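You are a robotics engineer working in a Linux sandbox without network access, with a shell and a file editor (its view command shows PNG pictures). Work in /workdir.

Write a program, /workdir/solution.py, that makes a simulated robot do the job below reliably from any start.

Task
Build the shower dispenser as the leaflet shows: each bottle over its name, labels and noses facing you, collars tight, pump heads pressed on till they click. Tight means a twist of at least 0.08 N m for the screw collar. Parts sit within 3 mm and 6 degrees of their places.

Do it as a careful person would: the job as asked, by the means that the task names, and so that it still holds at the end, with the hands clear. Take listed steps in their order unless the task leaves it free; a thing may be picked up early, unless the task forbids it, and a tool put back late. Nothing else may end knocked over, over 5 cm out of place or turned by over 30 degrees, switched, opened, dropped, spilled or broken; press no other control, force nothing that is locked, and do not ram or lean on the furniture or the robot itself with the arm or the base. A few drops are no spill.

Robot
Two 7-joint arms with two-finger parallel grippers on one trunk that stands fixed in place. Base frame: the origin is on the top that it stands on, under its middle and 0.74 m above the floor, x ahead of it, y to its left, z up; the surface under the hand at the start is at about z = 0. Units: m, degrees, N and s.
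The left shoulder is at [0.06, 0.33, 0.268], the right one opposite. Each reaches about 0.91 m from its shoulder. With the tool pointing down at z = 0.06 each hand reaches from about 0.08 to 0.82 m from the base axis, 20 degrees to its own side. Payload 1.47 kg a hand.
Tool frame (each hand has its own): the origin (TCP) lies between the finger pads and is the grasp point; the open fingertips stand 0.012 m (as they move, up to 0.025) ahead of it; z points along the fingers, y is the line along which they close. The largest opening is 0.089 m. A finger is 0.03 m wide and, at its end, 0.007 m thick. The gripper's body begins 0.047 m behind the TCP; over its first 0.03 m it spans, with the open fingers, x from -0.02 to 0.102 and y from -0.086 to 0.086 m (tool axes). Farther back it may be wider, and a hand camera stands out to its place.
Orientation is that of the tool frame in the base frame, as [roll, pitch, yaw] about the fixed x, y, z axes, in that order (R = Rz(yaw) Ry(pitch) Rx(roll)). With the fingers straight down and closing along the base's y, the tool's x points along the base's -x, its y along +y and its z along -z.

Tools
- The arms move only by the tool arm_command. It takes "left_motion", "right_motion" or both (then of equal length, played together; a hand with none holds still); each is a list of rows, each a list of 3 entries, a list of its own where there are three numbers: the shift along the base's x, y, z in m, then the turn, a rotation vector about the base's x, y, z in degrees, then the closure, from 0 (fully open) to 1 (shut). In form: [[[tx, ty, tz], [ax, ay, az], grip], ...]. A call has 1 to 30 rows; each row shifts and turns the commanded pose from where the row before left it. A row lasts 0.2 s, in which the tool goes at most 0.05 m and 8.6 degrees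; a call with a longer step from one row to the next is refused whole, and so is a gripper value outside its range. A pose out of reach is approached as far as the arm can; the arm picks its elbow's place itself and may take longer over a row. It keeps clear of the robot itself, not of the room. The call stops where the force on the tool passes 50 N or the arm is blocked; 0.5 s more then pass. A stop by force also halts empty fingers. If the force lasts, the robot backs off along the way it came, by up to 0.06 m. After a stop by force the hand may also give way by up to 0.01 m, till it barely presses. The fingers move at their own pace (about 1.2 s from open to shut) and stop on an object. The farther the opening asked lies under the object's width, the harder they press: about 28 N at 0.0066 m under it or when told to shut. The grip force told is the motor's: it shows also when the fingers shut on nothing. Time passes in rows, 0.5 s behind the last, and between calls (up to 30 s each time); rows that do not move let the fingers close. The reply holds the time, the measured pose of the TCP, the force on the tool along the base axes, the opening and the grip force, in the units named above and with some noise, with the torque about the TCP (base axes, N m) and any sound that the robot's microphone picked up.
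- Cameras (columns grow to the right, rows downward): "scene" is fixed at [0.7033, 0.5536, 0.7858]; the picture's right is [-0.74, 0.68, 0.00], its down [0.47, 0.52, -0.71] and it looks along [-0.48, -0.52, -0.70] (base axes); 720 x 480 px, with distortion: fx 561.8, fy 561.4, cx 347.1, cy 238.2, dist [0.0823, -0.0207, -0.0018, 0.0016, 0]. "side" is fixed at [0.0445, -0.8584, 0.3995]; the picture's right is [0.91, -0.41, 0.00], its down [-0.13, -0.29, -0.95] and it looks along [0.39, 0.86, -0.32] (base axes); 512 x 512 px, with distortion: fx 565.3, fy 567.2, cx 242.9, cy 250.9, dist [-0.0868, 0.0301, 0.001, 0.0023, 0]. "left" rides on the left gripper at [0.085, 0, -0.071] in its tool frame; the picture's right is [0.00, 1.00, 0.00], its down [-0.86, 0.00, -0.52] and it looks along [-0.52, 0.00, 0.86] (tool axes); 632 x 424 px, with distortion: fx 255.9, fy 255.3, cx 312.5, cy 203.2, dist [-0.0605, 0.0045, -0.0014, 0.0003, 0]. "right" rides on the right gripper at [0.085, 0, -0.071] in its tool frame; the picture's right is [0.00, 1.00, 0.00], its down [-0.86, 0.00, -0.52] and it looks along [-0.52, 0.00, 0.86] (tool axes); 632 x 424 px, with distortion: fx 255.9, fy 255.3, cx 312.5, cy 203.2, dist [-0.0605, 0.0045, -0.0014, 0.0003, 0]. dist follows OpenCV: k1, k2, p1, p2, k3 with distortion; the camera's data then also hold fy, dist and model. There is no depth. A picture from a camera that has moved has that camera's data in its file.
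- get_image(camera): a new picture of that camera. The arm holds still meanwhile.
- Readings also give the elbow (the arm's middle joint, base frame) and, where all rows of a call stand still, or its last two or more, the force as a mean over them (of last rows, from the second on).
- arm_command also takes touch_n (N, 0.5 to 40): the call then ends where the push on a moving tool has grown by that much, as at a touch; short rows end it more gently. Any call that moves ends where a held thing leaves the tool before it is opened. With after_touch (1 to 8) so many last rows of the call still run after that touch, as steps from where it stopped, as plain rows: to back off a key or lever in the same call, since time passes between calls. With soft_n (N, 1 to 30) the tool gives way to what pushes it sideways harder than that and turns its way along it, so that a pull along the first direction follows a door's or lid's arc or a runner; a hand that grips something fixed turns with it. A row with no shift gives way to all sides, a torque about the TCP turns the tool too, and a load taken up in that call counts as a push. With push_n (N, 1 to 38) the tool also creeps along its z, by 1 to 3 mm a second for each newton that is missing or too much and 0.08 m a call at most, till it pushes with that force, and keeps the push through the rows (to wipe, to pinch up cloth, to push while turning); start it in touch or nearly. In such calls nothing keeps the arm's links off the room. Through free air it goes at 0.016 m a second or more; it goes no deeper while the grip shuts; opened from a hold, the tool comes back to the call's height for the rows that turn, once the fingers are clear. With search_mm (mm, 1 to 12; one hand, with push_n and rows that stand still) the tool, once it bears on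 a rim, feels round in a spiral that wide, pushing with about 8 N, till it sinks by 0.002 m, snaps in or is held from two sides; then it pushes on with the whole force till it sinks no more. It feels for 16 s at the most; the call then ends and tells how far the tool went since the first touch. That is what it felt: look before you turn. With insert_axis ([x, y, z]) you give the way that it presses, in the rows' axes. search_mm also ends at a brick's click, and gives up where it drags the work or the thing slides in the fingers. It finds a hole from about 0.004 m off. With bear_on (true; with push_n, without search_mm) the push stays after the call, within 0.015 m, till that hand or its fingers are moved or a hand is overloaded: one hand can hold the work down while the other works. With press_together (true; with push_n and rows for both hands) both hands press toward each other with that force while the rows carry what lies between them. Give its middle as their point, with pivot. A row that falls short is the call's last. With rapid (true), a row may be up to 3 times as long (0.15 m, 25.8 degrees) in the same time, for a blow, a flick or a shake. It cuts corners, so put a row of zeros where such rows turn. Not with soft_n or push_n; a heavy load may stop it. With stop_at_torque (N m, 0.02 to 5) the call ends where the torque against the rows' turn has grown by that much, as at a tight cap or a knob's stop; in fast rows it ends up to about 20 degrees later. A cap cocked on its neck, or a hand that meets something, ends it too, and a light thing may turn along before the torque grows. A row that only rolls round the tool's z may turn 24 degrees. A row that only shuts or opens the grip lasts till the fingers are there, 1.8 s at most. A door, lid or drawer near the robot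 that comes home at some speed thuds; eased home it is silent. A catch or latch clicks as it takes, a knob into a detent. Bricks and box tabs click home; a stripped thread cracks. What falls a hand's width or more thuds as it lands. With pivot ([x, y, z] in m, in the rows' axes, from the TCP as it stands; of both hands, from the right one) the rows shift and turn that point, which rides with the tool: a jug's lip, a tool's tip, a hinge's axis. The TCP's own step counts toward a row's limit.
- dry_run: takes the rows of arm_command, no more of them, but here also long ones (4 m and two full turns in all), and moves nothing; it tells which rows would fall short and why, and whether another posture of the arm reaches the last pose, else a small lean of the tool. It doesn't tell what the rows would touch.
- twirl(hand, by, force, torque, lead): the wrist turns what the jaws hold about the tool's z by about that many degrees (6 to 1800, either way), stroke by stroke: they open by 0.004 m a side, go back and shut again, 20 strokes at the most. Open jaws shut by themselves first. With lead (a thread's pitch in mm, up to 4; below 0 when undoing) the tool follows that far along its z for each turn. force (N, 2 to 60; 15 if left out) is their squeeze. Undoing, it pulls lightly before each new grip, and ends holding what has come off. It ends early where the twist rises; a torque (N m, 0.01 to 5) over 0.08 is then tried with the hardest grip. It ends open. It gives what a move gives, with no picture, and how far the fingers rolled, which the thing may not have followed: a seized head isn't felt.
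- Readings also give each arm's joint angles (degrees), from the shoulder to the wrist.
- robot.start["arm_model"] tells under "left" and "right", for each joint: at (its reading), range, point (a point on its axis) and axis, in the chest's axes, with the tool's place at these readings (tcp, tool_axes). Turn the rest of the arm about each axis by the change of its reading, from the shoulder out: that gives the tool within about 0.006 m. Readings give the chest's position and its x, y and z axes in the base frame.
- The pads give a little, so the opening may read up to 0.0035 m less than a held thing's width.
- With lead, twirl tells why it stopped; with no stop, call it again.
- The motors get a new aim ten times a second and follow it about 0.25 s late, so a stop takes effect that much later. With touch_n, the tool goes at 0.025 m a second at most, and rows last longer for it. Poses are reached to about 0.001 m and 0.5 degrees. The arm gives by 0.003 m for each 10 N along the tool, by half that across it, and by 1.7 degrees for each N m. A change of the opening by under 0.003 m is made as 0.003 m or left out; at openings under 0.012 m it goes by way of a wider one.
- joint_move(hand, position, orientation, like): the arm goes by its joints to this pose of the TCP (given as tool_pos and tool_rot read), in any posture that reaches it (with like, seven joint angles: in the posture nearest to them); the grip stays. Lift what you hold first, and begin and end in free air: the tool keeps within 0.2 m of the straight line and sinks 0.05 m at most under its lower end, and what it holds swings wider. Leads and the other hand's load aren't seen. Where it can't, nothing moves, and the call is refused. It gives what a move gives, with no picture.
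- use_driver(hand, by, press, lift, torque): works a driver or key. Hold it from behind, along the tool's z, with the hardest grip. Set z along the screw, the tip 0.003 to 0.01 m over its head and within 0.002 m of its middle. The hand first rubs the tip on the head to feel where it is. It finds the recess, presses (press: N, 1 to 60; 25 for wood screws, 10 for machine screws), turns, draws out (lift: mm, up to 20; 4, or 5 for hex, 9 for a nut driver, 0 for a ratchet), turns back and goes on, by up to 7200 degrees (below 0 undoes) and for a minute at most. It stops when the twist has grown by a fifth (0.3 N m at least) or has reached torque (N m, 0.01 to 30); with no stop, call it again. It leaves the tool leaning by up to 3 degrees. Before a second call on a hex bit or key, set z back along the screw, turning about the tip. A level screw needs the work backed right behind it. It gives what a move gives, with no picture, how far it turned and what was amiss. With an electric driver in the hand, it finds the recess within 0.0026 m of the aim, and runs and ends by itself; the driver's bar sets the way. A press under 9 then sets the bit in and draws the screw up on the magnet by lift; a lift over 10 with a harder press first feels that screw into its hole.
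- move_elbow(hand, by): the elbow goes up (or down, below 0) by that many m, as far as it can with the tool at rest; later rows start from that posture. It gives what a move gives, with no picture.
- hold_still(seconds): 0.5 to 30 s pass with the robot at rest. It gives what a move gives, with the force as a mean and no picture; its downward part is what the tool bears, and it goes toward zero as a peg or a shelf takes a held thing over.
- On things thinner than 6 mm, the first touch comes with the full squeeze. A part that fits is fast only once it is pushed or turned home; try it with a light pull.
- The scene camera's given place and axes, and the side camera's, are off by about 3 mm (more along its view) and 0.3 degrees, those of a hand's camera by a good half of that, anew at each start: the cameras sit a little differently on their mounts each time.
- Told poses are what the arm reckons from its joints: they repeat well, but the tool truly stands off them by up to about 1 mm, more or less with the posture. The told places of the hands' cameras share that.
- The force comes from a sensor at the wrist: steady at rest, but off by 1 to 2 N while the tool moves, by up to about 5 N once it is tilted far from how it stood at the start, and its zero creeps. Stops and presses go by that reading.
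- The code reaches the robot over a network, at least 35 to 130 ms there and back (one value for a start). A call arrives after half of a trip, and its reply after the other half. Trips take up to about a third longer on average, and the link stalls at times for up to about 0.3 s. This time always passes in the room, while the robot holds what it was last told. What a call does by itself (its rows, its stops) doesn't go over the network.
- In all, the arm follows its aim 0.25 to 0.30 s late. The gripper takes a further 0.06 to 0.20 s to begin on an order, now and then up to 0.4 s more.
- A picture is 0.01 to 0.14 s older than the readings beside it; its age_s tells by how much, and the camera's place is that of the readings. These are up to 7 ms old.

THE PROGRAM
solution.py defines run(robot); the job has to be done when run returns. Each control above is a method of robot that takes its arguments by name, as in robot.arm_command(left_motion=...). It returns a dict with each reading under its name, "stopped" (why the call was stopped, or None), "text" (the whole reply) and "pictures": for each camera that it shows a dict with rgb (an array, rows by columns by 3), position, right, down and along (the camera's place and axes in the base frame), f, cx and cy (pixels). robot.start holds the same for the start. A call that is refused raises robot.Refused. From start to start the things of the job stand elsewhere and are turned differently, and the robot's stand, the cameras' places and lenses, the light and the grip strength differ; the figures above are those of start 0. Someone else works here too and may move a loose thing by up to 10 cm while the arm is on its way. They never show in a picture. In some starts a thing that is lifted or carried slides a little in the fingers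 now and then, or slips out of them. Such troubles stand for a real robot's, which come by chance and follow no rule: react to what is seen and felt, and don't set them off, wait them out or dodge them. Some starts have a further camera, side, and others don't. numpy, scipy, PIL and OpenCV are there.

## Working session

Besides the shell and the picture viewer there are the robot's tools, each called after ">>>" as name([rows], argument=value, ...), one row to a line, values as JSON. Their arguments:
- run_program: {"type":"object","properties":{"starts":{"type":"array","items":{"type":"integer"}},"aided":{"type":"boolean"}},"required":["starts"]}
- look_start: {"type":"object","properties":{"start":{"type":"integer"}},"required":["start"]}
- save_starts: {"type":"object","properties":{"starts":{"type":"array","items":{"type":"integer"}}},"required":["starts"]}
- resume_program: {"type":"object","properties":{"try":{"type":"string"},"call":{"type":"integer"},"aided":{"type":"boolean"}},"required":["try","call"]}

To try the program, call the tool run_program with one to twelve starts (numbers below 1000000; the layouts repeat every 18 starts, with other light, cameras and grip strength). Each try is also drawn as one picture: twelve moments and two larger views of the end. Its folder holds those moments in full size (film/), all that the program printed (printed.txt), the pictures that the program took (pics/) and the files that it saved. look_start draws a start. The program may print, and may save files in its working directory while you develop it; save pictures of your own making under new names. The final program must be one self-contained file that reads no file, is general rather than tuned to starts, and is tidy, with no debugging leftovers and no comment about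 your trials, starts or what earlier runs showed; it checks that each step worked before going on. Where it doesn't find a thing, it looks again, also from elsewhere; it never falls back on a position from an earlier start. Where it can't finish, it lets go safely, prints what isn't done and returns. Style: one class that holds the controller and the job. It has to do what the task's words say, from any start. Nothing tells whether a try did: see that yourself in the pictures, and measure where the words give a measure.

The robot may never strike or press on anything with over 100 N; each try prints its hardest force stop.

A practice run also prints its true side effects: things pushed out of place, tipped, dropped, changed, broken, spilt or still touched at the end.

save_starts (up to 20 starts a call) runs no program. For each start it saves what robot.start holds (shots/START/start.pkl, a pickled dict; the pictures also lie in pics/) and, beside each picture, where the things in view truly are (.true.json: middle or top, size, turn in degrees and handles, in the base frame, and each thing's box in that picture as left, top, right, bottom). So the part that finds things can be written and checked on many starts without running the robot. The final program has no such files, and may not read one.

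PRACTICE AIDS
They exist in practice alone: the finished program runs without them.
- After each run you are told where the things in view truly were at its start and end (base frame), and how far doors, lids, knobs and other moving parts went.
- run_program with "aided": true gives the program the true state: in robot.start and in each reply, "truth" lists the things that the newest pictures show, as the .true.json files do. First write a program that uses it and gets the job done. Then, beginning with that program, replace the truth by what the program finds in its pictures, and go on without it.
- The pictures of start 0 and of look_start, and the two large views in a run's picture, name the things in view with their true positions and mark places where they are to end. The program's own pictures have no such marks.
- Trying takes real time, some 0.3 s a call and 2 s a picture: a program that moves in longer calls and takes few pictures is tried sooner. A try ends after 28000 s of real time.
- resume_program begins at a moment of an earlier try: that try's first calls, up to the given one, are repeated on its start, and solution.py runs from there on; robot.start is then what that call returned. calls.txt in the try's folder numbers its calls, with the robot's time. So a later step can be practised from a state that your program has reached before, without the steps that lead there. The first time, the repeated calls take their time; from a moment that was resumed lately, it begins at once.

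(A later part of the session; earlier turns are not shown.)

View /workdir/v/last031.png

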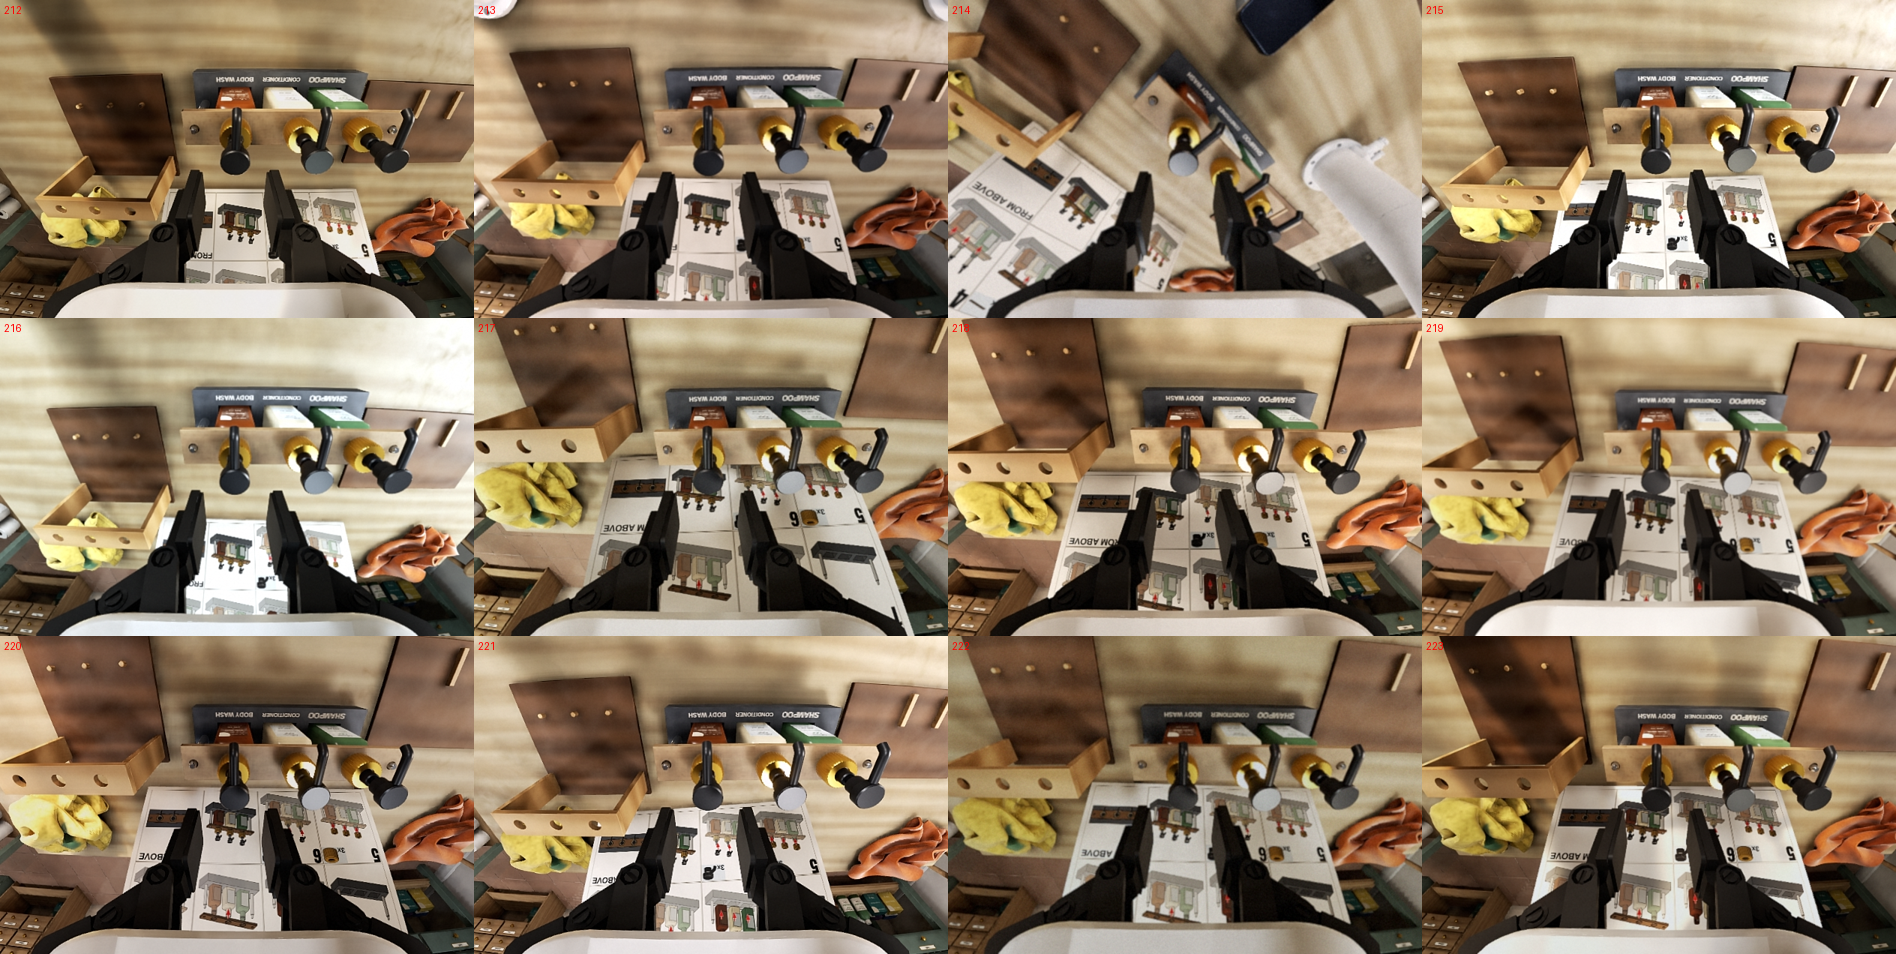

